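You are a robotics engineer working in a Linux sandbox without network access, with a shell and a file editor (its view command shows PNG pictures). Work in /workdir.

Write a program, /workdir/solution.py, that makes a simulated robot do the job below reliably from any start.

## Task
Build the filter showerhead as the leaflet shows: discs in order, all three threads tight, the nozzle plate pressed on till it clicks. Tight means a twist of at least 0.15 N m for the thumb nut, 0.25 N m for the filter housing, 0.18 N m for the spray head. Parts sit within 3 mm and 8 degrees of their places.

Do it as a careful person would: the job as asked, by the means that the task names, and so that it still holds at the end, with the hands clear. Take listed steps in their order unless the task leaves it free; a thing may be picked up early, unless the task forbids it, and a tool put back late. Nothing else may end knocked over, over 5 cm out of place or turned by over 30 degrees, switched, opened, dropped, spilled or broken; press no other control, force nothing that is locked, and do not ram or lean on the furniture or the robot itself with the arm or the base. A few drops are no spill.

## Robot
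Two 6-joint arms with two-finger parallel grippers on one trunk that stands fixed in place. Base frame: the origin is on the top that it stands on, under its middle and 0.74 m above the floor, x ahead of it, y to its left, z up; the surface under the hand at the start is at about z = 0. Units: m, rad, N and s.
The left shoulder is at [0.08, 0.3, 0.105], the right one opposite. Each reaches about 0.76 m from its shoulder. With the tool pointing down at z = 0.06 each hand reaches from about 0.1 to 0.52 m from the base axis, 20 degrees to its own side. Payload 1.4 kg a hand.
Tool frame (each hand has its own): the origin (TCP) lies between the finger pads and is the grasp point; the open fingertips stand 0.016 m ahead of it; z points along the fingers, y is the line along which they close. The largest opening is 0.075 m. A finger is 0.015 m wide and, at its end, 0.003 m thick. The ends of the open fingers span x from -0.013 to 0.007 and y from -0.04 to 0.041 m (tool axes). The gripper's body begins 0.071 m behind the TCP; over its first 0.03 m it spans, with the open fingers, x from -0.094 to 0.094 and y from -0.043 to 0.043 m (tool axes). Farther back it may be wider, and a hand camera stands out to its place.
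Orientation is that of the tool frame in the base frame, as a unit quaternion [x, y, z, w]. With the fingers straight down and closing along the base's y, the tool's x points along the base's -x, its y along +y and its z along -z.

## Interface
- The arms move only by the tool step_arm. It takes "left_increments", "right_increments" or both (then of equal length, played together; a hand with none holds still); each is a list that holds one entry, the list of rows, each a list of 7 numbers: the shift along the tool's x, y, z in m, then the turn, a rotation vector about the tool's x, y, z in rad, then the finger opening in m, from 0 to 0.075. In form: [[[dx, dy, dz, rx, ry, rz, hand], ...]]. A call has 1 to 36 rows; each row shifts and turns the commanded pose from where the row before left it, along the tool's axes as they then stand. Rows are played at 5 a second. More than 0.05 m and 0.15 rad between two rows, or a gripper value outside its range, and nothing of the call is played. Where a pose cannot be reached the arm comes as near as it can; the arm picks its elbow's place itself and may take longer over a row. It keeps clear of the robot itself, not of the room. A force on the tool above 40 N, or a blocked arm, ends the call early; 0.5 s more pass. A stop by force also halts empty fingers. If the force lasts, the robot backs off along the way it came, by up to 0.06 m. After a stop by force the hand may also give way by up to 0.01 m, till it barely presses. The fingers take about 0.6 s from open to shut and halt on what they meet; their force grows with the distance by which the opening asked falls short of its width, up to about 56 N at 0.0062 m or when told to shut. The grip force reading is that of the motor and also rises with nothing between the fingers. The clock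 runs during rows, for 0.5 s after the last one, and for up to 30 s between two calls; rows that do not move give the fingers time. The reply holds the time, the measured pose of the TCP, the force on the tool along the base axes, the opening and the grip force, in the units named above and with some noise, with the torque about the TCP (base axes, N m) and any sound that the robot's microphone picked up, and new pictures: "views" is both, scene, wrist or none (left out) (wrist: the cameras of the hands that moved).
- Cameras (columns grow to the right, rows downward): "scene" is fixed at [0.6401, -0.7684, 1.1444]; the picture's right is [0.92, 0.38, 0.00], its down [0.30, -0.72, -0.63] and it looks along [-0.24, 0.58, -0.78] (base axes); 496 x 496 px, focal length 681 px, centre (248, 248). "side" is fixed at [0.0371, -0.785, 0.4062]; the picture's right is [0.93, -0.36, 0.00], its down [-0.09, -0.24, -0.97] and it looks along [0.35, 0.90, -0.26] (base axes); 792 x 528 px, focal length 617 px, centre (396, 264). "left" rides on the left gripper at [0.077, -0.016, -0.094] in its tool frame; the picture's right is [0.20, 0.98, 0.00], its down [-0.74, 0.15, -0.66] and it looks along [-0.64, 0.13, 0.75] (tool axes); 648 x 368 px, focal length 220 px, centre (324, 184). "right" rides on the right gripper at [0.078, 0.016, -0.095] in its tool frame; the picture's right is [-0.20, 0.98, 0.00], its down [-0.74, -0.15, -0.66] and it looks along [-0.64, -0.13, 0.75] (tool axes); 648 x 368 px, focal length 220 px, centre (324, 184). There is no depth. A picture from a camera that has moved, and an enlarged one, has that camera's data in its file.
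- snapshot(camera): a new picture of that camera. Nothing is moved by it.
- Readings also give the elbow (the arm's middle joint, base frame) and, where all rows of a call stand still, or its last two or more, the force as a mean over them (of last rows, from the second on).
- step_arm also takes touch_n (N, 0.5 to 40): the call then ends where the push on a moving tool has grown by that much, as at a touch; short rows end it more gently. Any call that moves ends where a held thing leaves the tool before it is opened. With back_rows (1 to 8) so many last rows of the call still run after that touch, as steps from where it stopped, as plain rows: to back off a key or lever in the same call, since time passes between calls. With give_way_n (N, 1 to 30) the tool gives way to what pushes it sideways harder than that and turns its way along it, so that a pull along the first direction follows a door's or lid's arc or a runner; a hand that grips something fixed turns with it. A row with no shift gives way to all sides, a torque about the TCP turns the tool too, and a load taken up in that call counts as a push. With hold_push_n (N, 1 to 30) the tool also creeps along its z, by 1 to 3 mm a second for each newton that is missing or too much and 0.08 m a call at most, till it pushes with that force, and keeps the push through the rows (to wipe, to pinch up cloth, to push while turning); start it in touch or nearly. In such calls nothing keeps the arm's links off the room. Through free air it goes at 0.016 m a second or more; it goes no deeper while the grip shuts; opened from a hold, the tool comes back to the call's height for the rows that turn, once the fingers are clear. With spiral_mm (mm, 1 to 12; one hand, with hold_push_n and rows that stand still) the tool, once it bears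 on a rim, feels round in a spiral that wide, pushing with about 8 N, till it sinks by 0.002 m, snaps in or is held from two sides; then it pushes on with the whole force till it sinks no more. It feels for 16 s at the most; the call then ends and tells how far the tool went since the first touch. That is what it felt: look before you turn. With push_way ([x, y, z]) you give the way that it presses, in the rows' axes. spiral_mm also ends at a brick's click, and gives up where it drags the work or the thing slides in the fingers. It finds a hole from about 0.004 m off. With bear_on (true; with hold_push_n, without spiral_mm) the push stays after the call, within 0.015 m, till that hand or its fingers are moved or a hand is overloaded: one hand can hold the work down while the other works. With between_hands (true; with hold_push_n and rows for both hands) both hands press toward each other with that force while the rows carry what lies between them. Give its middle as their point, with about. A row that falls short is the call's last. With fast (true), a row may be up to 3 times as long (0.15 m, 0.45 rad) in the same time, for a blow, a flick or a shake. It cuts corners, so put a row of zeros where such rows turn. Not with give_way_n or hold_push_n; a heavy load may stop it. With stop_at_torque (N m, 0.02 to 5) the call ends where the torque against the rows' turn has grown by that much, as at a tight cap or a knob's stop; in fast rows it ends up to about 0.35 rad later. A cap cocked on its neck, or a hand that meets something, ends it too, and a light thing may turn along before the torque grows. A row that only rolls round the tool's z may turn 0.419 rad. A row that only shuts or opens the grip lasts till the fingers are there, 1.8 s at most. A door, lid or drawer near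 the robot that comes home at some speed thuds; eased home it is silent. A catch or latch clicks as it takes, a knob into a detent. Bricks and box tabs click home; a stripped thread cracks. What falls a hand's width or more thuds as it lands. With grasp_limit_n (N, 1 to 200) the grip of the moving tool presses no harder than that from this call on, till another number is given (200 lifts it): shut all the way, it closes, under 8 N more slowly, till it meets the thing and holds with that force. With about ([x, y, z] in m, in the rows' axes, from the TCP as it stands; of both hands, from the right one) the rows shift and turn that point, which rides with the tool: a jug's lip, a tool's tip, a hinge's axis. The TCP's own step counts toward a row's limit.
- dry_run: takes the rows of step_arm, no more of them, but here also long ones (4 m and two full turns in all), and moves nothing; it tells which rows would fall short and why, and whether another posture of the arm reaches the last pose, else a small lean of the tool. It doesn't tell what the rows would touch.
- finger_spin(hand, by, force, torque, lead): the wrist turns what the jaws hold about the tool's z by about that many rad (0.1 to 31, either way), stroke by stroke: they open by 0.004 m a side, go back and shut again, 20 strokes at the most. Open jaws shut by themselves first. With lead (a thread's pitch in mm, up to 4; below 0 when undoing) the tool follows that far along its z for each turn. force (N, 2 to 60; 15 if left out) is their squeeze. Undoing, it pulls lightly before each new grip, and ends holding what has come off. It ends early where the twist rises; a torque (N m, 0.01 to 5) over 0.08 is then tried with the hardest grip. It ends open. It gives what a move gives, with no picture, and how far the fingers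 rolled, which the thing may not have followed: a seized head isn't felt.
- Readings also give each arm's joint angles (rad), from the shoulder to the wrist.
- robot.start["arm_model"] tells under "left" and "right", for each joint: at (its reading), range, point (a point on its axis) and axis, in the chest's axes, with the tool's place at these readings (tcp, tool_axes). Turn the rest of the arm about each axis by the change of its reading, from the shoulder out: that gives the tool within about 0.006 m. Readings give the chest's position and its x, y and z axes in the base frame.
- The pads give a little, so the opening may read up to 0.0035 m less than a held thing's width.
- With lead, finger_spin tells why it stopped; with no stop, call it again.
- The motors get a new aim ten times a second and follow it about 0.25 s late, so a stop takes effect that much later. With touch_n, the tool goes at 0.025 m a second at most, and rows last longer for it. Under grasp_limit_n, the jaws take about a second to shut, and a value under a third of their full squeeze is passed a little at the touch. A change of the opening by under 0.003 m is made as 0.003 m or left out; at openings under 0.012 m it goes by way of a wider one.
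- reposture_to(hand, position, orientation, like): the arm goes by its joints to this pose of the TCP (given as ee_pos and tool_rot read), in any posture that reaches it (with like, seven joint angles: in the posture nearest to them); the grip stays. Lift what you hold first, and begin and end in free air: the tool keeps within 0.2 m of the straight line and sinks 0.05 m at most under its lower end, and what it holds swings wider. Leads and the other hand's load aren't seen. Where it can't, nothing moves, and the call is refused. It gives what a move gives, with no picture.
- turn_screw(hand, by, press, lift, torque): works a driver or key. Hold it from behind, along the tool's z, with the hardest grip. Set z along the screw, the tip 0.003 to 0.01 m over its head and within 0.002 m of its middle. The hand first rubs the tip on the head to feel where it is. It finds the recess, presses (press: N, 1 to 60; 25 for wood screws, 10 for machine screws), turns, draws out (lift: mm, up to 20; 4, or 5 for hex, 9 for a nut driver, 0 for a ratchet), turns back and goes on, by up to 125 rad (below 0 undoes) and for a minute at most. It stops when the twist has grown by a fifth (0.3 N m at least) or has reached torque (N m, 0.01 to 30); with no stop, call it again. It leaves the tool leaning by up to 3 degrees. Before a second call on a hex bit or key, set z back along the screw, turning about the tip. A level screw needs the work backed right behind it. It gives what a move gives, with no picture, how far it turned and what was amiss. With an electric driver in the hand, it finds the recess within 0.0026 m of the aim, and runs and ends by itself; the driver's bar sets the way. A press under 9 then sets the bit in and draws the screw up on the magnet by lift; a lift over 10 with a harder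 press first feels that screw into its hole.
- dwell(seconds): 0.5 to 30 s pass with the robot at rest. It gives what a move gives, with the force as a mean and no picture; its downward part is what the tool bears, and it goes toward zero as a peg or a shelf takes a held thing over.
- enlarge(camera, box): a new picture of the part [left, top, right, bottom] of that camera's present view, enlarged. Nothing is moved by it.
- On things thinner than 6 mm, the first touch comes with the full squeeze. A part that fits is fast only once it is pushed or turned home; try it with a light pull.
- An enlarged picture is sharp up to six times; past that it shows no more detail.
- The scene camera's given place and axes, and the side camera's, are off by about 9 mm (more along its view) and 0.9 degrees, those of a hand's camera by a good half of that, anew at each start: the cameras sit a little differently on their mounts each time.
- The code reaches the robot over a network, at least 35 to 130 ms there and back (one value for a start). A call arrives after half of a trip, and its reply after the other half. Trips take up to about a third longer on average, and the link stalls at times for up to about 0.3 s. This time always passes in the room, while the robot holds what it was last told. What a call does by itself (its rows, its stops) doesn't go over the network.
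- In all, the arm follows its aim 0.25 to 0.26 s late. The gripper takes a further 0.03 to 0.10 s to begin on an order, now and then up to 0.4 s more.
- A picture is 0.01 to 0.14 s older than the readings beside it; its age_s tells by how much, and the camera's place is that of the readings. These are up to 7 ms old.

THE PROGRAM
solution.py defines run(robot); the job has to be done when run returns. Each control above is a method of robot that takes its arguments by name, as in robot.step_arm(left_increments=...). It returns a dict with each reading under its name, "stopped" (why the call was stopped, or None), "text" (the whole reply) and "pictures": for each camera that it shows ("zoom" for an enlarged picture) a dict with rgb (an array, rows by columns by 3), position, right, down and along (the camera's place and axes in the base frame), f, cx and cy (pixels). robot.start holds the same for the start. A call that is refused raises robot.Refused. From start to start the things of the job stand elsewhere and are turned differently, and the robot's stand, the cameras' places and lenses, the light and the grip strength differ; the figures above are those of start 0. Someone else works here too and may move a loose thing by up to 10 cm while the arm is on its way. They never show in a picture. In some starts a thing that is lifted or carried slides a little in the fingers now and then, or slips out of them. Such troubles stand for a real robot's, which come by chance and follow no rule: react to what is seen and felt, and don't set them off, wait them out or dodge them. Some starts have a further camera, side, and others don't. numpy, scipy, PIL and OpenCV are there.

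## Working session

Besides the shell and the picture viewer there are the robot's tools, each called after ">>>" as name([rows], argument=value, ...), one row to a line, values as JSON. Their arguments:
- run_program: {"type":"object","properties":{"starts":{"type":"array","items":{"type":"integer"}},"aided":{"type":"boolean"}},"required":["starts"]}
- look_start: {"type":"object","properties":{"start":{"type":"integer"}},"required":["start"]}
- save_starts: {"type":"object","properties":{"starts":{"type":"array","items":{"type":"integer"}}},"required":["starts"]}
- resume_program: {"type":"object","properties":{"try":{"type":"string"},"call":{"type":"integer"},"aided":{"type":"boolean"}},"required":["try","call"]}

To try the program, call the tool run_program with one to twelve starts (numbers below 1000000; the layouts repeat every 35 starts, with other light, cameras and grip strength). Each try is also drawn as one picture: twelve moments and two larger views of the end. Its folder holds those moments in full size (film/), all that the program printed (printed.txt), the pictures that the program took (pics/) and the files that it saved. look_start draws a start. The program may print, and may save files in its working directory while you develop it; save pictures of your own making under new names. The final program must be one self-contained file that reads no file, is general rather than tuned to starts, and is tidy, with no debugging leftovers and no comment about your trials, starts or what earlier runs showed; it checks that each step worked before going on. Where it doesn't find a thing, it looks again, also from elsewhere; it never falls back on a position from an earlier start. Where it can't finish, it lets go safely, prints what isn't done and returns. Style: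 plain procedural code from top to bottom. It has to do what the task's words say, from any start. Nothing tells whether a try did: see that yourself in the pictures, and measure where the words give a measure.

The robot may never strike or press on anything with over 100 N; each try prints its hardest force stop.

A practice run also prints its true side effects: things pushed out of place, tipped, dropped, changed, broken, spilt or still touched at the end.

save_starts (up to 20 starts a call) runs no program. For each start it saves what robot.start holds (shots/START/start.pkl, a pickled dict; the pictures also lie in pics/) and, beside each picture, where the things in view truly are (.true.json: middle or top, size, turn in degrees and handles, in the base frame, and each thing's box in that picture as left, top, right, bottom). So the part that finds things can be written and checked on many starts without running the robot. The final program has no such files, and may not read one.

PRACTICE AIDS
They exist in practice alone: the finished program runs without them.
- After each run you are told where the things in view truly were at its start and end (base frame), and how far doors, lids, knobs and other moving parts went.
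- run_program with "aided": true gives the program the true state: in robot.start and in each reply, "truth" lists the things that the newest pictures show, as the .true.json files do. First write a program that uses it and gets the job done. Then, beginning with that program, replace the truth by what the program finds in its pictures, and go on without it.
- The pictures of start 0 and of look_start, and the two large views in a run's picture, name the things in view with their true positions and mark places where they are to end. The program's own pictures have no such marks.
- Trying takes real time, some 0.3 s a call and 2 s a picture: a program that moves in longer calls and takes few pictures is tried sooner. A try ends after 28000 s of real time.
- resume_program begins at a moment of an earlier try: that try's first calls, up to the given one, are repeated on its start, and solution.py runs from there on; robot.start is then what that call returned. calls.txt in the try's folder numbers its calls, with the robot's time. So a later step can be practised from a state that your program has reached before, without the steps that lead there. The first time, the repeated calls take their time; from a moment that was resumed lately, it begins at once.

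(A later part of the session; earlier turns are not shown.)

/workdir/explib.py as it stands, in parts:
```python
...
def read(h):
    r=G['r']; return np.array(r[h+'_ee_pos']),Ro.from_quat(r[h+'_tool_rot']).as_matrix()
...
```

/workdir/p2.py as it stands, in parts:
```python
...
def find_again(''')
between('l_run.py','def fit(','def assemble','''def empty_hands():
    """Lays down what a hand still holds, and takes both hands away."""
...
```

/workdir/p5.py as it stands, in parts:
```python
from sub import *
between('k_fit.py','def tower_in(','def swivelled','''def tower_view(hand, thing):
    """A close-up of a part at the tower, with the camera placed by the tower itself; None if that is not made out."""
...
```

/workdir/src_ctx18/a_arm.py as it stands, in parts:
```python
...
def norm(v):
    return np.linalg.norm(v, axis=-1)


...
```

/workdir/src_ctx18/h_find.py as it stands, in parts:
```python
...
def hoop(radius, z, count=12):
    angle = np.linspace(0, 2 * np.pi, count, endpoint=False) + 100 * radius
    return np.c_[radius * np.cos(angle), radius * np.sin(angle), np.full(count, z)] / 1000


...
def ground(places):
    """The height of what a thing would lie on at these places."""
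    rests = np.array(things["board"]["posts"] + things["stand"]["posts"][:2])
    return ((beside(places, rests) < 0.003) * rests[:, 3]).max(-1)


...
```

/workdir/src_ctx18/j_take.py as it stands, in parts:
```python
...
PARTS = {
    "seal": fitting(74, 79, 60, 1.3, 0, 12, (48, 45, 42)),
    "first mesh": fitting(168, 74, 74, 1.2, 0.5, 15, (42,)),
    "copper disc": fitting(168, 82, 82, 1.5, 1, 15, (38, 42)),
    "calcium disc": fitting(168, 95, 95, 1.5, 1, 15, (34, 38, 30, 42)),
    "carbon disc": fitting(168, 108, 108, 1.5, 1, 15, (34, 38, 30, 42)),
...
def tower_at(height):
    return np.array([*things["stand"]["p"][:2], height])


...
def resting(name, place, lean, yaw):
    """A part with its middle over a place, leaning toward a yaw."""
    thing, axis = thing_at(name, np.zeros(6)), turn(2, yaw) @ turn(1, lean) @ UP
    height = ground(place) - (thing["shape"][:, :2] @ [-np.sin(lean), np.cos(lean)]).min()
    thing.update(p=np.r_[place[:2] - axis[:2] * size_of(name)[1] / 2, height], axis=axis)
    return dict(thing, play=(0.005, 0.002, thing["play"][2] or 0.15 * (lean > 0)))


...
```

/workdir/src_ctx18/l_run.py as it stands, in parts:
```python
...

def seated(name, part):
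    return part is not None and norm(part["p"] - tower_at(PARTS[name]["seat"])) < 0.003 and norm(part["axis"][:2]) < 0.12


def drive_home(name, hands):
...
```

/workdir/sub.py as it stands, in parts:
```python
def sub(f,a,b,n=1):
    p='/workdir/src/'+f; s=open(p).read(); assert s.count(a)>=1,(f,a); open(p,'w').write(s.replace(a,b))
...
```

```bash
cd /workdir && sed -n 1,260p src/j_take.py
```

```text
# ---------------------------------------------------------------- taking a part

def fitting(entry, lands, seat, tips, beyond, grip, tilts):
    return {"entry": entry / 1000, "lands": lands / 1000, "seat": seat / 1000, "tips": tips / 1000, "beyond": beyond / 1000,
            "grip": grip, "tilts": np.radians(tilts)}


# The parts in the leaflet's order. Heights (mm) of a part's foot where it meets the tower, where it is let go and where it ends up;
# how far the fingertips stand over its foot and beyond its middle; the grip in N; the tilts of the hand that suit it.
PARTS = {
    "seal": fitting(74, 79, 60, 1.3, 0, 12, (48, 45, 42)),
    "first mesh": fitting(168, 74, 74, 1.2, 0.5, 15, (42,)),
    "copper disc": fitting(168, 82, 82, 1.5, 1, 15, (38, 42)),
    "calcium disc": fitting(168, 95, 95, 1.5, 1, 15, (34, 38, 30, 42)),
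    "carbon disc": fitting(168, 108, 108, 1.5, 1, 15, (34, 38, 30, 42)),
    "clay disc": fitting(168, 121, 121, 1.5, 1, 15, (34, 38, 30, 42)),
    "zeolite disc": fitting(168, 134, 134, 1.5, 1, 15, (34, 38, 30, 42)),
    "second mesh": fitting(168, 147, 147, 1.2, 0.5, 15, (34, 38, 30, 42)),
    "thumb nut": fitting(168, 164, 155, 3.5, 1.5, 30, (38, 42, 34, 30)),
    "housing": fitting(155, 70.7, 65.2, 70, 10, 200, (60, 66, 72, 78, 84, 90)),
    "flow limiter": fitting(196, 187, 185, 11.5, 1, 10, (42, 46, 38, 34, 30)),
    "washer": fitting(205, 208, 196.2, 1, 0, 3, (42, 46, 50, 38, 34, 30)),
    "spray head": fitting(201, 188, 183, 39, 4, 200, (50, 55, 45, 60, 40)),
    "nozzle plate": fitting(245, 238.2, 236.7, 1.5, 1, 15, (42, 38, 34)),
}
# For each thread: the twist (N m) that is asked for, that at which running it down ends, the opening between strokes and the grip (N).
THREADS = {"thumb nut": (0.15, 0.22, 0.039, 200), "housing": (0.25, 0.28, WIDE, 30), "spray head": (0.18, 0.22, WIDE, 30)}
# For each rubber ring: its colour, the opening of the fingers that push it home, and their force (N).
RINGS = {"seal": ("ruby", 0.0515, 9), "washer": ("soot", 0.0152, 3)}
# How far the axis of a long part is from upright when it lies on its side.
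LYING = {"housing": np.pi / 2, "flow limiter": np.pi / 2, "spray head": 1.27}
# The part that a part may be mistaken for from afar, as the two differ mainly in height.
TWINS = {"first mesh": "calcium disc", "calcium disc": "second mesh"}
PITCH = 0.0016
CORNER = np.array([0.007, 0, 0.016])
HEADINGS = np.radians(np.arange(-180, 180, 6))


def size_of(name):
    """The radius and height of a part."""
    return KINDS[name][1][:, :2].max(0)


def span_of(name):
    """The width of what the fingers close on, and how far its middle lies beside the part's: the seal is taken by its wall."""
    inner, outer = KINDS[name][1][0, 0], size_of(name)[0]
    return (outer - inner, (outer + inner) / 2) if name == "seal" else (2 * outer, 0)


def gap_for(name):
    return min(WIDE, span_of(name)[0] + (0.01 if name == "seal" else 0.016))


def tower_at(height):
    return np.array([*things["stand"]["p"][:2], height])


def hold_pose(name, p, axis, heading, tilt):
    """The tool pose that holds a part whose foot is at p; a tilt of over half a turn comes at it from its foot.

    A ring overhangs its rest, so there the fingers reach lower; they grip higher where the camera would meet the table."""
    tips = -0.001 * (name == "seal") if name in RINGS and 0.012 < p[2] < 0.025 and axis[2] > 0.93 else PARTS[name]["tips"]
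    if tilt > np.pi:
        p, axis, tilt, tips = p + size_of(name)[1] * axis, -axis, tilt - np.pi, 0.006
    if axis[2] > 0.99:
        tips = max(tips, min(0.022 + 0.078 * np.sin(tilt) - 0.121 * np.cos(tilt) - p[2], 0.6 * size_of(name)[1]))
    axes, way = frame(axis) @ tool_axes(heading, tilt), 1 if tilt > -0.5 else -1
    beyond = way * (PARTS[name]["beyond"] + 0.008 * (way * tilt - np.clip(way * tilt, 0.5, 1.05)))
    return p + apply(frame(axis) @ turn(2, heading), [beyond, span_of(name)[1], tips - 0.012 * min(np.sin(tilt), 0)]) - axes @ CORNER, axes


def ways_up(hand, p):
    """Points on a long and on a short way up from the table; far out, they slant toward the arm."""
    out = (p - foot(hand))[..., None, :] * [1, 1, 0]
    slant = np.clip((norm(out)[..., None] - 0.52) / 0.1, 0, 1) * unit(out)
    way = np.c_[[0, 0.02, 0.045, 0.075]] * UP - np.c_[[0, 0, 0.012, 0.03]] * slant
    return p[..., None, None, :] + np.stack([way, 0.55 * way], -3)


def way_costs(hand, name, p, axes):
    return awkwardness(hand, ways_up(hand, p), axes[..., None, None, :, :], obstacles(name), gap_for(name)) + [0, 0.5]


def way_up(hand, name, p, axes):
    return ways_up(hand, p)[way_costs(hand, name, p, axes).argmin()]


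def clear_height(name):
    """The height of a part's foot at which it is well above the tower."""
    return max(PARTS[name]["entry"], 0.168) + 0.02


def around_tower(name):
    """The obstacles for a hand that works on the tower."""
    posts = obstacles(name)
    return posts[(norm(posts[:, :2] - tower_at(0)[:2]) > 0.01) | (posts[:, 4] > 0)]


def heading_costs(hand, name, p, axes, gap):
    """How awkward each heading is for going down the tower; the tool poses are those for height 0."""
    heights = np.linspace(PARTS[name]["seat"], clear_height(name), 4)
    cost = awkwardness(hand, p[:, None] + heights[:, None] * UP, axes[:, None], around_tower(name), gap)
    return cost + 0.2 * abs((HEADINGS - bearing(hand, tower_at(0)) + np.pi) % (2 * np.pi) - np.pi)


def best_at_tower(hand, name, tilt):
    """How awkward it is to put a part on the tower with this hand and tilt, and the best heading for it."""
    cost = heading_costs(hand, name, *hold_pose(name, tower_at(0), UP, HEADINGS, tilt), gap_for(name))
    return cost.min(), HEADINGS[cost.argmin()]


def best_on_table(hand, thing, tilt):
    """How awkward it is to take a thing where it lies with this hand and tilt, and the best heading for it.

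    The washer is squeezed across the flats of its square post, so that the fingertips do not catch the corners."""
    name = thing["name"]
    p, axes = hold_pose(name, thing["p"], thing["axis"], HEADINGS, tilt)
    level = abs(axes[:, 2, 1]) < 0.4
    p, axes, headings = p[level], axes[level], HEADINGS[level]
    cost = way_costs(hand, name, p, axes).min(-1) + 4 * abs(axes[:, 2, 1]) + 0.2 * (tilt < 0)
    cost += 0.4 * out_of_sight(name, middle_of(thing), camera_at(hand, p + 0.02 * UP, axes)[0])
    cost += 0.05 * (1 + unit(axes[:, :2, 0]) @ unit(thing["p"] - foot(hand))[:2])
    cost += 0.15 * (norm((p - axes @ LINKS[5] - foot(hand))[:, :2]) < 0.17)
    cost += sum(0.3 * np.maximum(np.cos(headings - heading), 0) ** 4 for part, heading in tried if part == name)
    if name == "washer" and thing["p"][2] > 0.014 and thing["axis"][2] > 0.93:
        cost += 1.5 * np.sin(2 * (headings - things["board"]["yaw"])) ** 2
    return cost.min(), headings[cost.argmin()]


def choose_grasp(thing, uses):
    """The cost, hand, tilt and heading of the best way to take a thing, among uses given as cost, hand and tilt."""
    best = np.inf, None, None, None
    for use, hand, tilt in sorted(uses):
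        if use < best[0]:
            cost, heading = best_on_table(hand, thing, tilt)
            best = (use + cost, hand, tilt, heading) if use + cost < best[0] else best
    return best


def uses_at_tower(name):
    """The cost, hand and tilt of each way to hold a part at the tower; one that has toppled is taken more from its side."""
    tilts = np.r_[PARTS[name]["tilts"], np.radians([66, 74, 82, 90] if things[name]["axis"][2] < 0.7 and name != "housing" else [])]
    return [(best_at_tower(hand, name, tilt)[0] + 0.03 * rank, hand, tilt) for hand in SIDE for rank, tilt in enumerate(tilts)]


def resting(name, place, lean, yaw):
    """A part with its middle over a place, leaning toward a yaw."""
    thing, axis = thing_at(name, np.zeros(6)), turn(2, yaw) @ turn(1, lean) @ UP
    height = ground(place) - (thing["shape"][:, :2] @ [-np.sin(lean), np.cos(lean)]).min()
    thing.update(p=np.r_[place[:2] - axis[:2] * size_of(name)[1] / 2, height], axis=axis)
    return dict(thing, play=(0.005, 0.002, thing["play"][2] or 0.15 * (lean > 0)))


def free_places(name, lean):
    """A part as it would lie at various free places of the table."""
    places = np.stack(np.meshgrid(np.arange(0.2, 0.56, 0.02), np.arange(-0.36, 0.37, 0.02)), -1).reshape(-1, 2)
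    room, laid = beside(places, obstacles(name)).min(1) - max(size_of(name) * [1, 0.5]), []
    around = np.c_[places, np.zeros(len(places))][:, None] + hoop(35, 0)
    room[share(state["views"], "odd", around).mean(-1) > 0.45] = 0
    while room.max() > 0.015 and len(laid) < 200:
        place = places[room.argmax()]
        room[norm(places - place) < (0.09 if lean else 0.07)] = 0
        laid += [resting(name, place, lean, yaw) for yaw in np.radians(np.arange(0, 360, 30) if lean else [0])]
    return laid


def choose_shift(thing, uses):
    """The cost, hand, tilt and heading of the best way to move a thing to an easier place, and the thing as it will lie there.

    A long one that stands on its top is tipped just far enough to settle on its side."""
    lean, tilts = 0, np.r_[-28, -20:41:10, 44, 47, 50, 52]
    if thing["name"] in LYING and thing["axis"][2] < 0.7:
        lean, tilts = (1.78, [224, 227, 230]) if thing["axis"][2] < -0.7 else (LYING[thing["name"]], np.r_[60:131:10, -110:-39:10])
    elif thing["axis"][2] < -0.7:
        lean, tilts = np.pi, 180 + tilts[tilts > 0]
    picks = sorted((*best_on_table(hand, thing, tilt), hand, tilt) for hand in SIDE for tilt in np.radians(tilts))[:4]
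    best = np.inf, None, None, None, None
    for laid in free_places(thing["name"], lean):
        cost, hand, tilt, _ = choose_grasp(laid, [(cost, hand, tilt) for cost, _, hand, tilt in picks])
        if cost < best[0]:
            cost += min(choose_grasp(laid, [use for use in uses if use[0] + cost < best[0]])[0], 5)
        if cost < best[0]:
            best = cost, hand, tilt, best_on_table(hand, thing, tilt)[1], laid
    return best


def best_fit(guesses, views, reach, clear=0.55):
    """The guess that fits the views best once it is refined, and how sure that is; a clear fit ends the search."""
    sure = []
    while len(sure) < len(guesses) and max(sure, default=0) < clear:
        guess = guesses[len(sure)]
        fits = [refine([guess], views, (reach, min(reach, 3), 1.5, 0.7))[0]]
        fits += [refine([dict(guess)], [view], (min(reach, 3), 1.5, 0.7))[0] for view in views if len(views) > 1]
        sure.append(max(np.mean(sorted(fits)[-2:]), max(fits) - 0.2) - 0.02 * bool(sure))
    return guesses[np.argmax(sure)], max(sure)


def seen_closely(hand, thing, reach, least):
    """The thing, or its twin, as a close look from this hand shows it; None if it is not within reach (mm) of its place."""
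    size, twin = size_of(thing["name"]), TWINS.get(thing["name"])
    view = close_up(hand, middle_of(thing), max(size * [1, 0.5]) + reach / 1000)
    guesses = [dict(thing, play=(reach / 2000, 0.003, thing["play"][2]))]
    guesses += [dict(guesses[0], p=thing["p"] + farther * unit(thing["p"] - view["p"]), axis=UP if thing["axis"][2] > 0.97 else thing["axis"])
                for farther in (-reach / 2000, 0, reach / 2000)]
    seen, sure = best_fit(guesses, [view], reach)
    if twin:
        other = dict(seen, name=twin, shape=KINDS[twin][1], p=seen["p"] + (size - size_of(twin))[1] * seen["axis"])
        other, fits = best_fit([other], [view], 3)
        seen, sure = (other, fits) if fits > sure + 0.1 else (seen, sure)
    trace("look", view, [seen], f"{seen['name']} {sure:.2f} {np.round((seen['p'] - thing['p']) * 1000, 1)} {np.round(seen['axis'], 2)}", [thing])  # dev
    return seen if sure > least else None


def holding(hand, name):
    span = span_of(name)[0]
    return (span / 5 if name in RINGS else span - 0.007) < width(hand) < span + 0.003


def grip(hand, name, force):
    """Closes the fingers on a part and tells whether they hold it; the hand eases up while their tips drag on the table."""
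    fingers(hand, 0, force)
    send(hand, still(hand, 3))
    for _ in range(5):
        if width(hand) > span_of(name)[0] + 0.003:
            send(hand, rows_to(hand, aim[hand][0] + 0.0012 * UP, aim[hand][1]) + still(hand, 5))
    return holding(hand, name)


def keep_in_hand(hand, thing):
    """Notes how a thing sits in a hand."""
    p, axes = pose(hand)
    held.clear()
    held.update(thing, hand=hand, p=(thing["p"] - p) @ axes, axis=thing["axis"] @ axes)
    radius, height = size_of(thing["name"])
    load[hand] = [(*(held["p"] + along * held["axis"]), radius) for along in np.linspace(min(radius, height / 2), max(height - radius, height / 2), 3)]


def in_hand(hand):
    p, axes = pose(hand)
    thing = dict(held, p=p + axes @ held["p"], axis=axes @ held["axis"])
    return dict(thing, dent=axes[:, 1] * max(0.96 - width(hand) / span_of("washer")[0], 0)) if held["name"] == "washer" else thing


def let_go(hand):
    load[hand] = ()
    fingers(hand, gap_for(held["name"]), step=0.0031)


def lift(hand, way, axes):
    """Takes the hand up from the table along a way."""
    corners = [pose(hand)] + [(point, axes) for point in way[1:2] if point[2] > pose(hand)[0][2]] + [(way[-1], axes)]
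    follow(hand, np.vstack([joints_for(hand, *line(a, b, 0.012)) for a, b in zip(corners, corners[1:])]))


def take(name, hand, tilt, heading, least):
    """Picks a part up if its outline fits at least so well at its place and the hand has room; looks for it if it is not there."""
    fingers(hand, gap_for(name))
    p, axes = hold_pose(name, things[name]["p"], things[name]["axis"], heading, tilt)
```

```bash
cd /workdir && sed -n '261,$p' src/j_take.py
```

```text
    way = way_up(hand, name, p, axes) - p
    travel(hand, joints_for(hand, p + way[-1], axes))
    for reach in (12, 5):
        thing = seen_closely(hand, things[name], reach, least)
        if not thing:
            lift(hand, p + way, axes)
            return find_again(name, middle_of(things[name]))
        if thing["name"] != name:
            note(dict(things[thing["name"]], name=name, shape=KINDS[name][1]))
        note(thing)
        if thing["name"] != name or np.isinf(way_costs(hand, name, *hold_pose(name, thing["p"], thing["axis"], heading, tilt)).min()):
            return lift(hand, p + way, axes)
        p, axes = hold_pose(name, thing["p"], thing["axis"], heading, tilt)
        if reach > 5:
            near = p + (size_of(name)[1] * abs(thing["axis"][2]) / 4 + 0.018) * UP
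            glide(hand, near + 0.002 * UP, axes, 0.01)
            settle(hand, near, axes, 0.001, 4)
    sink(hand, p, axes, 0.009)
    say("  at", np.round((pose(hand)[0] - p) * 1000, 1))  # dev
    gripped = grip(hand, name, PARTS[name]["grip"])
    say("  grip", status(hand))  # dev
    at, turned = pose(hand)
    keep_in_hand(hand, dict(thing, p=thing["p"] - ((middle_of(thing) - at) @ turned[:, 1] + span_of(name)[1]) * turned[:, 1]))
    if not gripped:
        let_go(hand)
    lift(hand, p + way, axes)
    if not (gripped and holding(hand, name)):
        let_go(hand)
        find_again(name, middle_of(thing))


def carry_pose(hand, goal, axes=None, axis=UP):
    """The tool pose, with about these axes, at which the held part has its foot at the goal and this axis."""
    axes = pose(hand)[1] if axes is None else axes
    lean = np.cross(axes @ held["axis"], axis)
    axes = rot(unit(lean) * np.arcsin(norm(lean))) @ axes
    return goal - axes @ held["p"], axes


def lay_down(hand, laid, tilt):
    """Puts the held part on the table, to lie as given."""
    axes = hold_pose(laid["name"], laid["p"], laid["axis"], best_on_table(hand, laid, tilt)[1], tilt)[1]
    p, axes = carry_pose(hand, laid["p"], axes, laid["axis"])
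    way = way_up(hand, laid["name"], p, axes) - p
    travel(hand, joints_for(hand, p + way[-1], axes))
    glide(hand, p + 0.015 * UP, axes)
    sink(hand, p - 0.002 * UP, axes, 0.009)
    let_go(hand)
    note(laid)
    lift(hand, p + way, axes)


def put_aside(hand):
    """Lays the held part on the handiest free place of the table."""
    tilt = np.arctan2(-held["axis"][0], -held["axis"][2])
    places = free_places(held["name"], LYING.get(held["name"], 0) * (abs(tilt) > 1.1 or held["name"] == "housing"))
    ways = [(best_on_table(hand, laid, tilt - less)[0] + 5 * less, less, laid) for laid in places for less in np.arange(0, 0.9, 0.15)]
    cost, less, laid = min(ways, key=lambda way: way[0], default=(np.inf, 0, None))
    if np.isinf(cost):
        raise Trouble(f"there is no place to lay the {held['name']} down")
    held["axis"] = turn(1, -less) @ held["axis"]
    lay_down(hand, laid, tilt - less)


def hand_over(giver):
    """Passes a part that is held from its foot to the other hand, which takes it crosswise from its top, high over the table."""
    taker, name = OTHER[giver], held["name"]
    across = tool_axes(SIDE[taker] * np.pi / 2, np.pi / 2)
    travel(giver, joints_for(giver, *carry_pose(giver, np.array([0.3, 0.015 * SIDE[giver], 0.42]), across, across[:, 2])))
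    thing = in_hand(giver)
    fingers(taker, WIDE)
    travel(taker, joints_for(taker, *hold_pose(name, thing["p"] + 0.065 * thing["axis"], thing["axis"], np.pi / 2, 0)))
    for short, reach in ((0.03, 15), (0, 5)):
        thing = seen_closely(taker, dict(thing, play=(0, 0, 0.1)), reach, 0.4)
        if not thing:
            glide(taker, pose(taker)[0] + 0.05 * across[:, 2], pose(taker)[1])
            raise Trouble(f"the {name} is not seen in the fingers")
        settle(taker, *hold_pose(name, thing["p"] + short * thing["axis"], thing["axis"], np.pi / 2, 0), 0.001, 4)
    keeper = taker if grip(taker, name, PARTS[name]["grip"]) else giver
    let_go(OTHER[keeper])
    keep_in_hand(keeper, thing)
    p, axes = pose(OTHER[keeper])
    glide(OTHER[keeper], p - 0.08 * axes[:, 2], axes)
    travel(OTHER[keeper], REST)
    return keeper


def nudge(name):
    """Rolls or drags a part that lies too close to something toward the open table, with the shut fingertips on its top."""
    middle, axis, (radius, height), posts = middle_of(things[name]), things[name]["axis"], size_of(name), obstacles(name)
    rolls, top, angles = abs(axis[2]) < 0.4, radius * norm(axis[:2]) + height / 2 * abs(axis[2]), np.c_[np.r_[-0.15, -0.15:0.9:0.1, 0.85]]
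    outs = np.outer([1, -1], unit(np.cross(axis, UP))) if rolls else hoop(1000, 0, 24)
    out = outs[beside(middle + 0.05 * outs, posts).min(-1).argmax()]
    heights = top - rolls * radius * (1 - np.cos(angles)) - min(0.002 + top / 5, 0.006)
    heights[[0, -1]] = top + 0.03
    axes = np.vstack([tool_axes(HEADINGS, tilt) for tilt in (-0.3, 0, 0.3, 0.7, 1, 1.15)])
    p = middle + max(radius, 0.015) * (angles + np.sin(angles)) * out + heights * UP - (axes @ CORNER)[:, None]
    costs = {hand: awkwardness(hand, p, axes[:, None], posts, 0) + 0.2 * axes[:, :, 2] @ out for hand in SIDE}
    hand = min(SIDE, key=lambda hand: costs[hand].min())
    k = costs[hand].argmin()
    say("  nudge", hand, costs[hand][k], axes[k, :, 2], out)  # dev
    if np.isinf(costs[hand][k]):
        raise Trouble(f"neither hand can take the {name}")
    travel(OTHER[hand], REST)
    fingers(hand, 0)
    travel(hand, joints_for(hand, p[k, 0], axes[k]))
    sink(hand, p[k, 1], axes[k])
    follow(hand, joints_for(hand, p[k, 2:-1], axes[k]), 2)
    glide(hand, p[k, -1], axes[k])
    fingers(hand, WIDE)
    find_again(name, middle + 0.03 * out)


def make_room(name):
    """Moves a taller loose part away from beside a part, or else the part itself away from what it lies against."""
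    for other in PARTS:
        gap = beside(middle_of(things[name]), np.array(things[other]["posts"])).min() - size_of(name)[0]
        if other not in built and size_of(other)[1] > size_of(name)[1] and gap < 0.012:
            hand = fetch(other)[0]
            put_aside(hand)
            return travel(hand, REST)
    nudge(name)


def suspects(name, views, middle, reach, earlier, cleared):
    """The few places, other than the cleared ones, where the views are likeliest to show a part that has fallen or been moved."""
    (radius, height), plain, found = size_of(name), [blanked(view, name) for view in views], []
    posts = np.vstack([obstacles(name, *["board", "stand", *RINGS] * int(height < 0.03)), [post(foot(hand) * [0.3, 1, 1], 0.12, 1) for hand in SIDE]])
    for kind in [kind for kind in MARKS if kind.startswith(KINDS[name][0])] + ["chrome"] * (name == "spray head"):
        marks = MARKS[kind][0][0][0, 2]
        for drop in {marks - min(level, height, marks) for level in (marks, radius + 0.001)}:
            for pose, like in candidates(kind, plain, middle, reach, posts, drop, earlier):
                found.append((like + (refine([thing_at(name, pose)], views, (5, 3, 2, 1))[0] - 0.3 if name == "housing" else 0), *pose[:2]))
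    places = []
    for like, *place in sorted(found, reverse=True):
        if like > 0.25 and all(norm(other - place) > 0.025 for other in places + cleared):
            places.append(np.array(place))
            if len(places) < 4: say("  sighted", round(like, 2), np.round(places[-1] * 1000))  # dev
    return places[:3]


def reversed_ends(thing, views):
    """Whether a part's top is at the other end from where its outline put it.

    The plate's top shows its nozzles. Of a part on its edge with two like faces, the one away from the robot counts as the top."""
    name, middle, axis = thing["name"], middle_of(thing), thing["axis"]
    if name != "nozzle plate":
        return name not in LYING and axis[2] < 0.2 and axis @ (middle - foot("left" if middle[1] > 0 else "right")) < 0
    view = max(views, key=lambda view: abs(unit(view["p"] - middle) @ axis))
    facing = np.sign((view["p"] - middle) @ axis)
    face = middle + np.vstack([hoop(radius, 6 * facing, 24) for radius in (5, 7, 9)]) @ frame(axis).T
    say("  nozzles", share([view], "edge", face[None]).mean().round(2))  # dev
    return (share([view], "edge", face[None]).mean() > 0.13) != (facing > 0)


def lying_at(name, place, views):
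    """A part as close views show it lying near a place, upright or toppled, and how sure that is."""
    leans = {"housing": [90, 0, 50, 70, 110, 130], "flow limiter": [0, 90], "spray head": [0, 73, 180, 150, 110]}.get(name, [0, 15, 32, 55, 88])
    levels = {ground(spot): spot for spot in [place, *(place + hoop(8, 0)[:, :2]), place]}
    ways = [resting(name, spot, lean, yaw) for spot in levels.values() for lean in np.radians(leans)
            for yaw in steps(0, 2 * np.pi, 0.27 / (np.sin(lean) + 0.01))]
    reach = min(0.008 + size_of(name).max() / 2, 0.028)
    plain = [filtered(view, RINGS[name][0]) for view in views] if name in RINGS else views
    ways = [slid(way, plain, reach) for way in ways]
    ways = ways[:1] + sorted(ways[1:], key=lambda way: -way["sure"])[:6]
    thing, sure = best_fit([slid(way, plain, reach / 3) for way in ways], views, 100 * reach, 0.7)
    if reversed_ends(thing, views):
        thing.update(p=thing["p"] + size_of(name)[1] * thing["axis"], axis=-thing["axis"])
    lowest = thing["p"][2] + (thing["shape"][:, :2] @ [-norm(thing["axis"][:2]), thing["axis"][2]]).min()
    return dict(thing, p=thing["p"] - min(lowest, 0) * UP), sure


def plausible(thing, views):
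    """Whether a part that seems to lie there is no other known part, and shows its colour if it has one."""
    name, middle = thing["name"], middle_of(thing)
    body = middle + hoop(500 * (thing["shape"][0, 0] + size_of(name)[0]), 0, 24) @ frame(thing["axis"]).T
    colour = {"washer": "black", "housing": None, "spray head": None}.get(name, MARKS[KINDS[name][0]][0][1])
    return all(norm(middle_of(things[other]) - middle) > 0.012 for other in PARTS if other not in (name, *RINGS)) and (
        not colour or share(views, colour, body[None]).mean() > 0.15)


def looks_at(name, place, distance, radius):
    """Pictures from two sides, as far as the arms get there, of a place where a part may be."""
    views = []
    for hand in sorted(SIDE, key=lambda hand: norm(place - foot(hand))):
        for swing in (-0.7, 0.7):
            if len(views) < 2 and look_at(hand, place, 0.2, distance, swing, -0.25, [post(place, 0.04, 0.065)], name):
                views.append(close_up(hand, place, radius))
        travel(hand, REST)
    return views


def find_again(name, place, last=False):
    """Looks for a part near a place, all over the table and under the spray head, makes sure of it from close by and notes how it lies."""
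    cleared = []
    for swing, earlier in ((None, state["views"]), (0, state["views"]), (-0.15, state["views"]), (0.1, [])):
        if swing is None:
            views = looks_at(name, place * [1, 1, 0], 0.3, 1)
            places = suspects(name, views, place, 0.22, earlier, []) if views else []
            places += [place[:2]] * all(norm(other - place[:2]) > 0.015 for other in places + [tower_at(0)[:2]])
        else:
            places = suspects(name, sweep("left", swing) + sweep("right", swing), TABLE, 0.62, earlier, cleared)
            cleared += places
        for there in places:
            close = looks_at(name, middle_of(resting(name, there, LYING.get(name, 0), 0)), 0.16, max(size_of(name) * [1, 0.5]) + 0.025)
            thing, sure = lying_at(name, there, close) if close else (None, 0)
            for k, view in enumerate(close): trace("again", view, [thing], f"{name} {sure:.2f}", n=k)  # dev
            if close: say("  found", round(sure, 2), np.round(middle_of(thing) * 1000), thing["axis"].round(2))  # dev
            if sure > (0.27 if name == "housing" else 0.4) and plausible(thing, close):
                return note(thing)
    if last or name in ("housing", "spray head", "nozzle plate"):
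        raise Missing(f"the {name} is nowhere to be seen")
    note(resting(name, middle_of(things["spray head"]), 0, 0))
    make_room(name)
    find_again(name, things[name]["p"], True)


def fetch(name):
    """Takes a part in a way that suits the tower, first moving it or turning it over if need be; gives the hand and its tilt."""
    bearable = 0.6
    for count in range(8):
        upside_down = name not in LYING and things[name]["axis"][2] < -0.7
        uses = [(tilt, hand, np.pi + tilt) for hand in SIDE for tilt in (0.02, 0.17, 0.34)] if upside_down else uses_at_tower(name)
        cost, hand, tilt, heading = choose_grasp(things[name], uses)
        shift, laid = choose_shift(things[name], uses) if cost > bearable else (np.inf,), None
        say(name, hand, round(cost, 2), "shift", shift[:2])  # dev
        if shift[0] + 0.2 < cost:
            cost, hand, tilt, heading, laid = shift
        if np.isinf(cost):
            make_room(name)
            continue
        travel(OTHER[hand], REST)
        say("  take", np.degrees([tilt, heading]).round(), np.round(things[name]["p"] * 1000), np.round(things[name]["axis"], 2))  # dev
        take(name, hand, tilt, heading, (0.38 if name == "housing" else 0.44) - min(0.06 * count, 0.14))
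        if not len(load[hand]):
            tried.append((name, heading))
        elif laid:
            lay_down(hand, laid, tilt)
            travel(hand, REST)
            bearable = 3
        elif upside_down:
            put_aside(hand_over(hand))
        else:
            return hand, tilt
    raise Trouble(f"the {name} could not be picked up")
```

```bash
cd /workdir && cat sub.py && cat > ed5.py <<'EOF'
from sub import *
sub('k_fit.py' if 'def seated' in open('src/k_fit.py').read() else 'l_run.py',
'''def seated(name, part):
    return part is not None and norm(part["p"] - tower_at(PARTS[name]["seat"])) < 0.003 and norm(part["axis"][:2]) < 0.12
''','''def seated(name, part):
    """Whether a part is seen upright in its seat; one camera tells its height better than its distance."""
    return part is not None and norm((part["p"] - tower_at(PARTS[name]["seat"])) * [0.5, 0.5, 1]) < 0.003 and norm(part["axis"][:2]) < 0.12
''')
sub('j_take.py','''    levels = {ground(spot): spot for spot in [place, *(place + hoop(8, 0)[:, :2]), place]}
    ways = [resting(name, spot, lean, yaw) for spot in levels.values() for lean in np.radians(leans)''',
'''    levels = {ground(there): there for there in [place, *(place + hoop(8, 0)[:, :2]), place]}
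    ways = [resting(name, there, lean, yaw) for there in levels.values() for lean in np.radians(leans)''')
s=open('src/a_arm.py').read()
open('src/a_arm.py','w').write('''"""Builds the filter showerhead.

The hands' cameras find the parts and show how the soft arms really stand. Each part is then picked up, measured in the
fingers over the tower (the stand with all that is built on it), lowered, pushed, screwed or pressed home, and checked
before the next one is taken. A part that is moved or slips away is looked for and fetched again.
"""

'''+s)
EOF
python ed5.py && sh mk.sh && python -c "import solution" && python mkfinal.py /tmp/final_check.py
```

```text
def sub(f,a,b,n=1):
    p='/workdir/src/'+f; s=open(p).read(); assert s.count(a)>=1,(f,a); open(p,'w').write(s.replace(a,b))
def between(f,a,b,new):
    p='/workdir/src/'+f; s=open(p).read(); i=s.index(a); j=s.index(b,i+1) if b else len(s); open(p,'w').write(s[:i]+new+s[j:])
2198 lines; longest 197
```

>>> run_program(starts=[1244,1245,1246,1247,1248,1250])

```text
start 1244: the program ran to its end; ended at 1915 s after 1157 calls; force stops 0; side effects: none; picture: runs/107_start1244/film.png
truly, at the start (base frame, m): housing seal middle [0.337, -0.22, 0.02], turned -89.0 degrees; mesh screen middle [0.537, -0.015, 0.004], turned 73.0 degrees; copper filter disc middle [0.53, 0.233, 0.007], turned 80.0 degrees; calcium filter disc middle [0.259, 0.215, 0.007], turned 67.0 degrees; carbon filter disc middle [0.265, 0.012, 0.007], turned -22.0 degrees; clay filter disc middle [0.271, 0.097, 0.007], turned -83.0 degrees; zeolite filter disc middle [0.54, 0.133, 0.007], turned -18.0 degrees; mesh screen middle [0.45, 0.183, 0.004], turned -90.0 degrees; flow limiter middle [0.432, -0.476, 0.01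], turned 117.0 degrees; rubber washer middle [0.34, -0.28, 0.02], turned -90.0 degrees; thumb nut middle [0.412, 0.067, 0.007], turned -40.0 degrees; filter housing middle [0.452, -0.287, 0.029], turned -54.0 degrees; spray head middle [0.167, -0.067, 0.031], turned 25.0 degrees; nozzle plate middle [0.571, -0.166, 0.007], turned -81.0 degrees; leaflet middle [0.697, 0.178, 0.133], turned -91.0 degrees
truly, at the end (base frame, m): housing seal middle [0.409, -0.05, 0.063], turned -81.0 degrees; mesh screen middle [0.41, -0.049, 0.151], turned 55.0 degrees; copper filter disc middle [0.41, -0.05, 0.088], turned 41.0 degrees; calcium filter disc middle [0.41, -0.05, 0.101], turned 81.0 degrees; carbon filter disc middle [0.409, -0.051, 0.114], turned -16.0 degrees; clay filter disc middle [0.41, -0.051, 0.127], turned -89.0 degrees; zeolite filter disc middle [0.41, -0.05, 0.14], turned -49.0 degrees; mesh screen middle [0.41, -0.051, 0.078], turned -112.0 degrees; flow limiter middle [0.41, -0.051, 0.195], turned 176.0 degrees; rubber washer middle [0.41, -0.05, 0.198], turned -149.0 degrees; thumb nut middle [0.41, -0.05, 0.161], turned -64.0 degrees; filter housing middle [0.41, -0.05, 0.131], turned -153.0 degrees; spray head middle [0.41, -0.05, 0.214], turned 8.0 degrees; nozzle plate middle [0.41, -0.05, 0.243], turned -57.0 degrees
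The thumb nut does not sit in its place yet.

start 1245: the program ran to its end; ended at 2975 s after 1716 calls; force stops 0; side effects: none; picture: runs/107_start1245/film.png
truly, at the start (base frame, m): housing seal middle [0.34, -0.215, 0.02], turned -90.0 degrees; mesh screen middle [0.508, 0.066, 0.004], turned 161.0 degrees; copper filter disc middle [0.478, 0.172, 0.007], turned 124.0 degrees; calcium filter disc middle [0.419, 0.343, 0.007], turned 155.0 degrees; carbon filter disc middle [0.27, -0.051, 0.007], turned 85.0 degrees; clay filter disc middle [0.177, -0.003, 0.007], turned 30.0 degrees; zeolite filter disc middle [0.524, 0.245, 0.007], turned 6.0 degrees; mesh screen middle [0.525, -0.083, 0.004], turned 160.0 degrees; rubber washer middle [0.34, -0.276, 0.016], turned -94.0 degrees; thumb nut middle [0.349, 0.224, 0.007], turned 51.0 degrees; filter housing middle [0.542, -0.355, 0.029], turned 5.0 degrees; spray head middle [0.233, -0.327, 0.031], turned -155.0 degrees; nozzle plate middle [0.65, -0.147, 0.007], turned -84.0 degrees; leaflet middle [0.699, 0.148, 0.133], turned -93.0 degrees
truly, at the end (base frame, m): housing seal middle [0.409, -0.05, 0.063], turned -26.0 degrees; mesh screen middle [0.411, -0.05, 0.078], turned 180.0 degrees; copper filter disc middle [0.41, -0.049, 0.088], turned 51.0 degrees; calcium filter disc middle [0.411, -0.05, 0.101], turned 132.0 degrees; carbon filter disc middle [0.41, -0.05, 0.114], turned 47.0 degrees; clay filter disc middle [0.411, -0.05, 0.127], turned 11.0 degrees; zeolite filter disc middle [0.41, -0.049, 0.14], turned -85.0 degrees; mesh screen middle [0.41, -0.05, 0.151], turned 164.0 degrees; flow limiter middle [0.411, -0.05, 0.195], turned 53.0 degrees; rubber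 washer middle [0.411, -0.05, 0.199], turned -144.0 degrees; thumb nut middle [0.41, -0.05, 0.161], turned 78.0 degrees; filter housing middle [0.41, -0.05, 0.131], turned 142.0 degrees; spray head middle [0.168, -0.317, 0.024], turned 160.0 degrees; nozzle plate middle [0.65, -0.147, 0.007], turned -84.0 degrees
A mishap: the thumb nut slipped out of the fingers.
A mishap: the spray head slipped out of the fingers.
A mishap: the spray head slipped out of the fingers.
Stopped: the spray head is nowhere to be seen. Not done: spray head, nozzle plate.

start 1246: the program ran to its end; ended at 2148 s after 1351 calls; force stops 0; side effects: none; picture: runs/107_start1246/film.png
truly, at the start (base frame, m): housing seal middle [0.29, -0.165, 0.02], turned -90.0 degrees; mesh screen middle [0.264, 0.147, 0.004], turned 165.0 degrees; copper filter disc middle [0.178, 0.189, 0.007], turned 16.0 degrees; calcium filter disc middle [0.264, 0.277, 0.007], turned -82.0 degrees; carbon filter disc middle [0.473, 0.24, 0.007], turned -106.0 degrees; clay filter disc middle [0.278, 0.071, 0.007], turned -79.0 degrees; zeolite filter disc middle [0.231, -0.006, 0.007], turned 96.0 degrees; mesh screen middle [0.402, -0.159, 0.004], turned -119.0 degrees; flow limiter middle [0.433, -0.293, 0.01], turned 98.0 degrees; rubber washer middle [0.29, -0.23, 0.02], turned -90.0 degrees; thumb nut middle [0.493, 0.165, 0.007], turned -155.0 degrees; filter housing middle [0.555, -0.372, 0.029], turned 64.0 degrees; spray head middle [0.337, 0.153, 0.031], turned -178.0 degrees; nozzle plate middle [0.571, -0.002, 0.007], turned -122.0 degrees; leaflet middle [0.648, 0.29, 0.133], turned -94.0 degrees
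truly, at the end (base frame, m): housing seal middle [0.361, 0.0, 0.063], turned -34.0 degrees; mesh screen middle [0.36, 0.0, 0.151], turned 91.0 degrees; copper filter disc middle [0.361, 0.0, 0.088], turned -52.0 degrees; calcium filter disc middle [0.361, 0.0, 0.101], turned -163.0 degrees; carbon filter disc middle [0.36, 0.0, 0.114], turned -151.0 degrees; clay filter disc middle [0.361, 0.0, 0.127], turned -107.0 degrees; zeolite filter disc middle [0.36, 0.0, 0.14], turned 26.0 degrees; mesh screen middle [0.361, 0.0, 0.078], turned -58.0 degrees; flow limiter middle [0.36, 0.0, 0.195], turned 147.0 degrees; rubber washer middle [0.36, 0.0, 0.199], turned -52.0 degrees; thumb nut middle [0.36, 0.0, 0.161], turned 177.0 degrees; filter housing middle [0.36, 0.0, 0.131], turned -119.0 degrees; spray head middle [0.36, 0.0, 0.214], turned 159.0 degrees; nozzle plate middle [0.36, 0.0, 0.243], turned -110.0 degrees; leaflet middle [0.648, 0.29, 0.133], turned -94.0 degrees

start 1247: the program ran to its end; ended at 2072 s after 1269 calls; force stops 0; side effects: none; picture: runs/107_start1247/film.png
truly, at the start (base frame, m): housing seal middle [0.29, -0.165, 0.02], turned -90.0 degrees; mesh screen middle [0.37, 0.136, 0.004], turned 70.0 degrees; copper filter disc middle [0.267, 0.157, 0.007], turned -20.0 degrees; calcium filter disc middle [0.303, 0.235, 0.007], turned -49.0 degrees; carbon filter disc middle [0.471, -0.046, 0.007], turned -55.0 degrees; clay filter disc middle [0.33, 0.321, 0.007], turned -141.0 degrees; zeolite filter disc middle [0.482, 0.215, 0.007], turned 109.0 degrees; mesh screen middle [0.46, 0.131, 0.004], turned 41.0 degrees; flow limiter middle [0.537, -0.054, 0.01], turned 75.0 degrees; rubber washer middle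 [0.278, -0.228, 0.016], turned -95.0 degrees; thumb nut middle [0.249, -0.015, 0.007], turned -114.0 degrees; filter housing middle [0.508, -0.423, 0.029], turned -59.0 degrees; spray head middle [0.37, -0.405, 0.031], turned 143.0 degrees; nozzle plate middle [0.529, -0.236, 0.007], turned -1.0 degrees; leaflet middle [0.659, 0.214, 0.133], turned -92.0 degrees; masking tape middle [0.68, -0.56, 0.013], turned -95.0 degrees
truly, at the end (base frame, m): housing seal middle [0.359, -0.001, 0.063], turned -48.0 degrees; mesh screen middle [0.36, 0.001, 0.078], turned 59.0 degrees; copper filter disc middle [0.36, -0.001, 0.088], turned -31.0 degrees; calcium filter disc middle [0.36, -0.001, 0.101], turned -78.0 degrees; carbon filter disc middle [0.36, 0.0, 0.114], turned -20.0 degrees; clay filter disc middle [0.361, 0.0, 0.127], turned 167.0 degrees; zeolite filter disc middle [0.361, 0.0, 0.14], turned 74.0 degrees; mesh screen middle [0.36, -0.001, 0.151], turned 20.0 degrees; flow limiter middle [0.36, 0.0, 0.195], turned 93.0 degrees; rubber washer middle [0.361, 0.0, 0.198], turned -32.0 degrees; thumb nut middle [0.36, 0.0, 0.161], turned -57.0 degrees; filter housing middle [0.36, 0.0, 0.131], turned 125.0 degrees; spray head middle [0.36, 0.0, 0.214], turned -175.0 degrees; nozzle plate middle [0.36, 0.0, 0.243], turned 35.0 degrees; leaflet middle [0.659, 0.214, 0.133], turned -92.0 degrees

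start 1248: the program ran to its end; ended at 2173 s after 1344 calls; force stops 0; side effects: none; picture: runs/107_start1248/film.png
truly, at the start (base frame, m): housing seal middle [0.338, -0.217, 0.02], turned -89.0 degrees; mesh screen middle [0.281, 0.196, 0.004], turned 170.0 degrees; copper filter disc middle [0.391, 0.22, 0.007], turned -18.0 degrees; calcium filter disc middle [0.223, 0.298, 0.007], turned -141.0 degrees; carbon filter disc middle [0.29, 0.07, 0.007], turned -129.0 degrees; clay filter disc middle [0.376, 0.138, 0.007], turned 124.0 degrees; zeolite filter disc middle [0.456, -0.193, 0.007], turned 177.0 degrees; mesh screen middle [0.474, 0.125, 0.004], turned -62.0 degrees; flow limiter middle [0.308, -0.015, 0.01], turned -79.0 degrees; rubber washer middle [0.34, -0.28, 0.02], turned -90.0 degrees; thumb nut middle [0.479, 0.037, 0.007], turned -37.0 degrees; filter housing middle [0.417, -0.421, 0.029], turned 172.0 degrees; spray head middle [0.454, -0.294, 0.031], turned 107.0 degrees; nozzle plate middle [0.237, -0.027, 0.007], turned 61.0 degrees; leaflet middle [0.683, 0.204, 0.133], turned -93.0 degrees
truly, at the end (base frame, m): housing seal middle [0.41, -0.05, 0.063], turned -44.0 degrees; mesh screen middle [0.41, -0.051, 0.151], turned 46.0 degrees; copper filter disc middle [0.411, -0.05, 0.088], turned -54.0 degrees; calcium filter disc middle [0.41, -0.051, 0.101], turned 111.0 degrees; carbon filter disc middle [0.41, -0.051, 0.114], turned -138.0 degrees; clay filter disc middle [0.41, -0.05, 0.127], turned 94.0 degrees; zeolite filter disc middle [0.411, -0.05, 0.14], turned 128.0 degrees; mesh screen middle [0.411, -0.05, 0.078], turned -79.0 degrees; flow limiter middle [0.41, -0.05, 0.195], turned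 -90.0 degrees; rubber washer middle [0.41, -0.05, 0.199], turned -54.0 degrees; thumb nut middle [0.41, -0.05, 0.161], turned -42.0 degrees; filter housing middle [0.41, -0.05, 0.131], turned 127.0 degrees; spray head middle [0.41, -0.05, 0.214], turned 130.0 degrees; nozzle plate middle [0.41, -0.05, 0.243], turned 37.0 degrees
The thumb nut does not sit in its place yet.

start 1250: the program ran to its end; ended at 1996 s after 1218 calls; force stops 0; side effects: none; picture: runs/107_start1250/film.png
truly, at the start (base frame, m): housing seal middle [0.265, 0.067, 0.02], turned -135.0 degrees; mesh screen middle [0.539, 0.232, 0.004], turned -106.0 degrees; copper filter disc middle [0.671, 0.401, 0.007], turned 169.0 degrees; calcium filter disc middle [0.55, 0.346, 0.007], turned 131.0 degrees; carbon filter disc middle [0.403, 0.228, 0.007], turned 68.0 degrees; clay filter disc middle [0.453, 0.518, 0.007], turned -86.0 degrees; zeolite filter disc middle [0.531, 0.105, 0.007], turned -159.0 degrees; mesh screen middle [0.452, -0.046, 0.004], turned 87.0 degrees; flow limiter middle [0.336, 0.145, 0.01], turned -1.0 degrees; rubber washer middle [0.217, 0.028, 0.016], turned -150.0 degrees; thumb nut middle [0.494, 0.305, 0.007], turned 68.0 degrees; filter housing middle [0.298, -0.011, 0.029], turned -130.0 degrees; spray head middle [0.239, 0.291, 0.031], turned -76.0 degrees; nozzle plate middle [0.511, -0.112, 0.007], turned 52.0 degrees; masking tape middle [0.262, -0.488, 0.013], turned -140.0 degrees; leaflet middle [0.807, 0.144, 0.133], turned -129.0 degrees
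truly, at the end (base frame, m): housing seal middle [0.431, 0.134, 0.063], turned -119.0 degrees; mesh screen middle [0.432, 0.134, 0.078], turned -98.0 degrees; copper filter disc middle [0.432, 0.134, 0.088], turned 49.0 degrees; calcium filter disc middle [0.432, 0.135, 0.101], turned 100.0 degrees; carbon filter disc middle [0.432, 0.135, 0.114], turned 109.0 degrees; clay filter disc middle [0.432, 0.135, 0.127], turned -140.0 degrees; zeolite filter disc middle [0.432, 0.135, 0.14], turned 170.0 degrees; mesh screen middle [0.432, 0.135, 0.151], turned 69.0 degrees; flow limiter middle [0.431, 0.134, 0.195], turned -12.0 degrees; rubber washer middle [0.431, 0.134, 0.198], turned -62.0 degrees; thumb nut middle [0.431, 0.134, 0.161], turned 37.0 degrees; filter housing middle [0.431, 0.134, 0.131], turned 157.0 degrees; spray head middle [0.431, 0.134, 0.214], turned -71.0 degrees; nozzle plate middle [0.431, 0.134, 0.243], turned 70.0 degrees; masking tape middle [0.262, -0.488, 0.013], turned -140.0 degrees
A mishap: the copper disc slipped out of the fingers.
```

```bash
cd /workdir; awk '/checkpoint washer/,0' runs/107_start1245/log.txt | cut -c1-200
```

```text
== checkpoint washer call 1417 t 2272.4 cpu 198 MB 517 wall 61610
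spray head right 0.17 shift (inf,)
  take [50. 36.] [ 226. -330.    0.] [0. 0. 1.]
  look 1420 spray head 0.72 [ 0.7 -1.2  0.9] [0. 0. 1.]
  look 1423 spray head 0.57 [0.2 0.7 0.2] [0. 0. 1.]
  at [-0.8  0.6  7.2]
  grip n1434 F [ 0.8 -0.5  0.1] w 0.0559 g 59.2
STOP 1435 stopped in row 7 (right hand): the held thing left the tool; the commanded pose is now the measured one
TROUBLE the spray head slipped out of the fingers
  sighted 0.8 [ 250. -556.]
  sighted 0.63 [ 171. -437.]
  sighted 0.57 [  69. -431.]
  found 0.06 [ 283. -543.   42.] [ 0.55 -0.02 -0.83]
  found 0.03 [ 202. -423.   31.] [0. 0. 1.]
  found 0.14 [  57. -431.   24.] [-0.01 -0.96  0.28]
  found 0.12 [ 251. -310.   46.] [0. 0. 1.]
  sighted 0.76 [ 266. -237.]
  sighted 0.53 [207. 654.]
  sighted 0.52 [212. 626.]
  found 0.69 [ 261. -238.   32.] [ 0. -0. -1.]
spray head None inf shift (np.float64(0.7079738172490273), 'right')
  take [227. -36.] [ 261. -238.   63.] [ 0. -0. -1.]
  look 1507 spray head 0.56 [ 1.4 -1.1 -0.5] [-0.02  0.03 -1.  ]
  look 1511 spray head 0.69 [-0.7  1.   0.9] [ 0. -0. -1.]
  at [-0.1 -0.4 -0.2]
  grip n1519 F [-0.3 -0.1 -0.1] w 0.0568 g 59.4
STOP 1521 stopped in row 7 (right hand): the held thing left the tool; the commanded pose is now the measured one
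TROUBLE the spray head slipped out of the fingers
  sighted 0.89 [ 167. -326.]
  sighted 0.54 [ 415. -134.]
  sighted 0.46 [ 158. -299.]
  found 0.63 [ 167. -320.   25.] [0.13 0.95 0.3 ]
spray head right 2.66 shift (np.float64(2.8934167284383725), 'right')
  take [  50. -162.] [ 163. -349.   15.] [0.13 0.95 0.3 ]
  look 1539 spray head 0.64 [ 2.4 -1.1  0.7] [0.12 0.95 0.27]
  look 1542 spray head 0.32 [-1.3 -2.4  2. ] [0.08 0.96 0.25]
  sighted 0.59 [ 163. -339.]
  sighted 0.55 [ 137. -361.]
  sighted 0.54 [ 161. -272.]
  found 0.23 [ 162. -320.   24.] [0.18 0.94 0.29]
  found 0.28 [ 162. -324.   24.] [0.4  0.86 0.3 ]
  found 0.22 [ 160. -296.   39.] [ 0.24 -0.47 -0.85]
  found 0.38 [ 162. -320.   24.] [-0.02  0.96  0.28]
  sighted 0.8 [ 167. -315.]
  sighted 0.52 [208. 653.]
  sighted 0.51 [213. 622.]
  found 0.24 [ 162. -319.   25.] [-0.02  0.96  0.26]
  found 0.21 [223. 666.  35.] [-0.03 -0.93 -0.36]
  found 0.2 [198. 647.  54.] [-0.25  0.52 -0.82]
  sighted 0.57 [133. 628.]
  sighted 0.55 [ 787. -207.]
  sighted 0.5 [-46. -77.]
  found 0.34 [125. 665.  37.] [-0.05 -0.93 -0.37]
  found 0.08 [ 811. -214.   39.] [-0.48 -0.01 -0.88]
  found 0.17 [-84. -90.  40.] [-0.57  0.75 -0.34]
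  sighted 0.8 [784. -96.]
  sighted 0.72 [567.  -4.]
  sighted 0.51 [559. -52.]
  found 0.09 [ 808. -111.   35.] [ 0.8   0.49 -0.34]
  found 0.29 [600.  -8.  39.] [-0.47  0.05 -0.88]
  found 0.33 [583. -37.  41.] [ 0.59 -0.73 -0.35]
== checkpoint stopped call 1716 t 2975.2 cpu 298 MB 547 wall 62068
```

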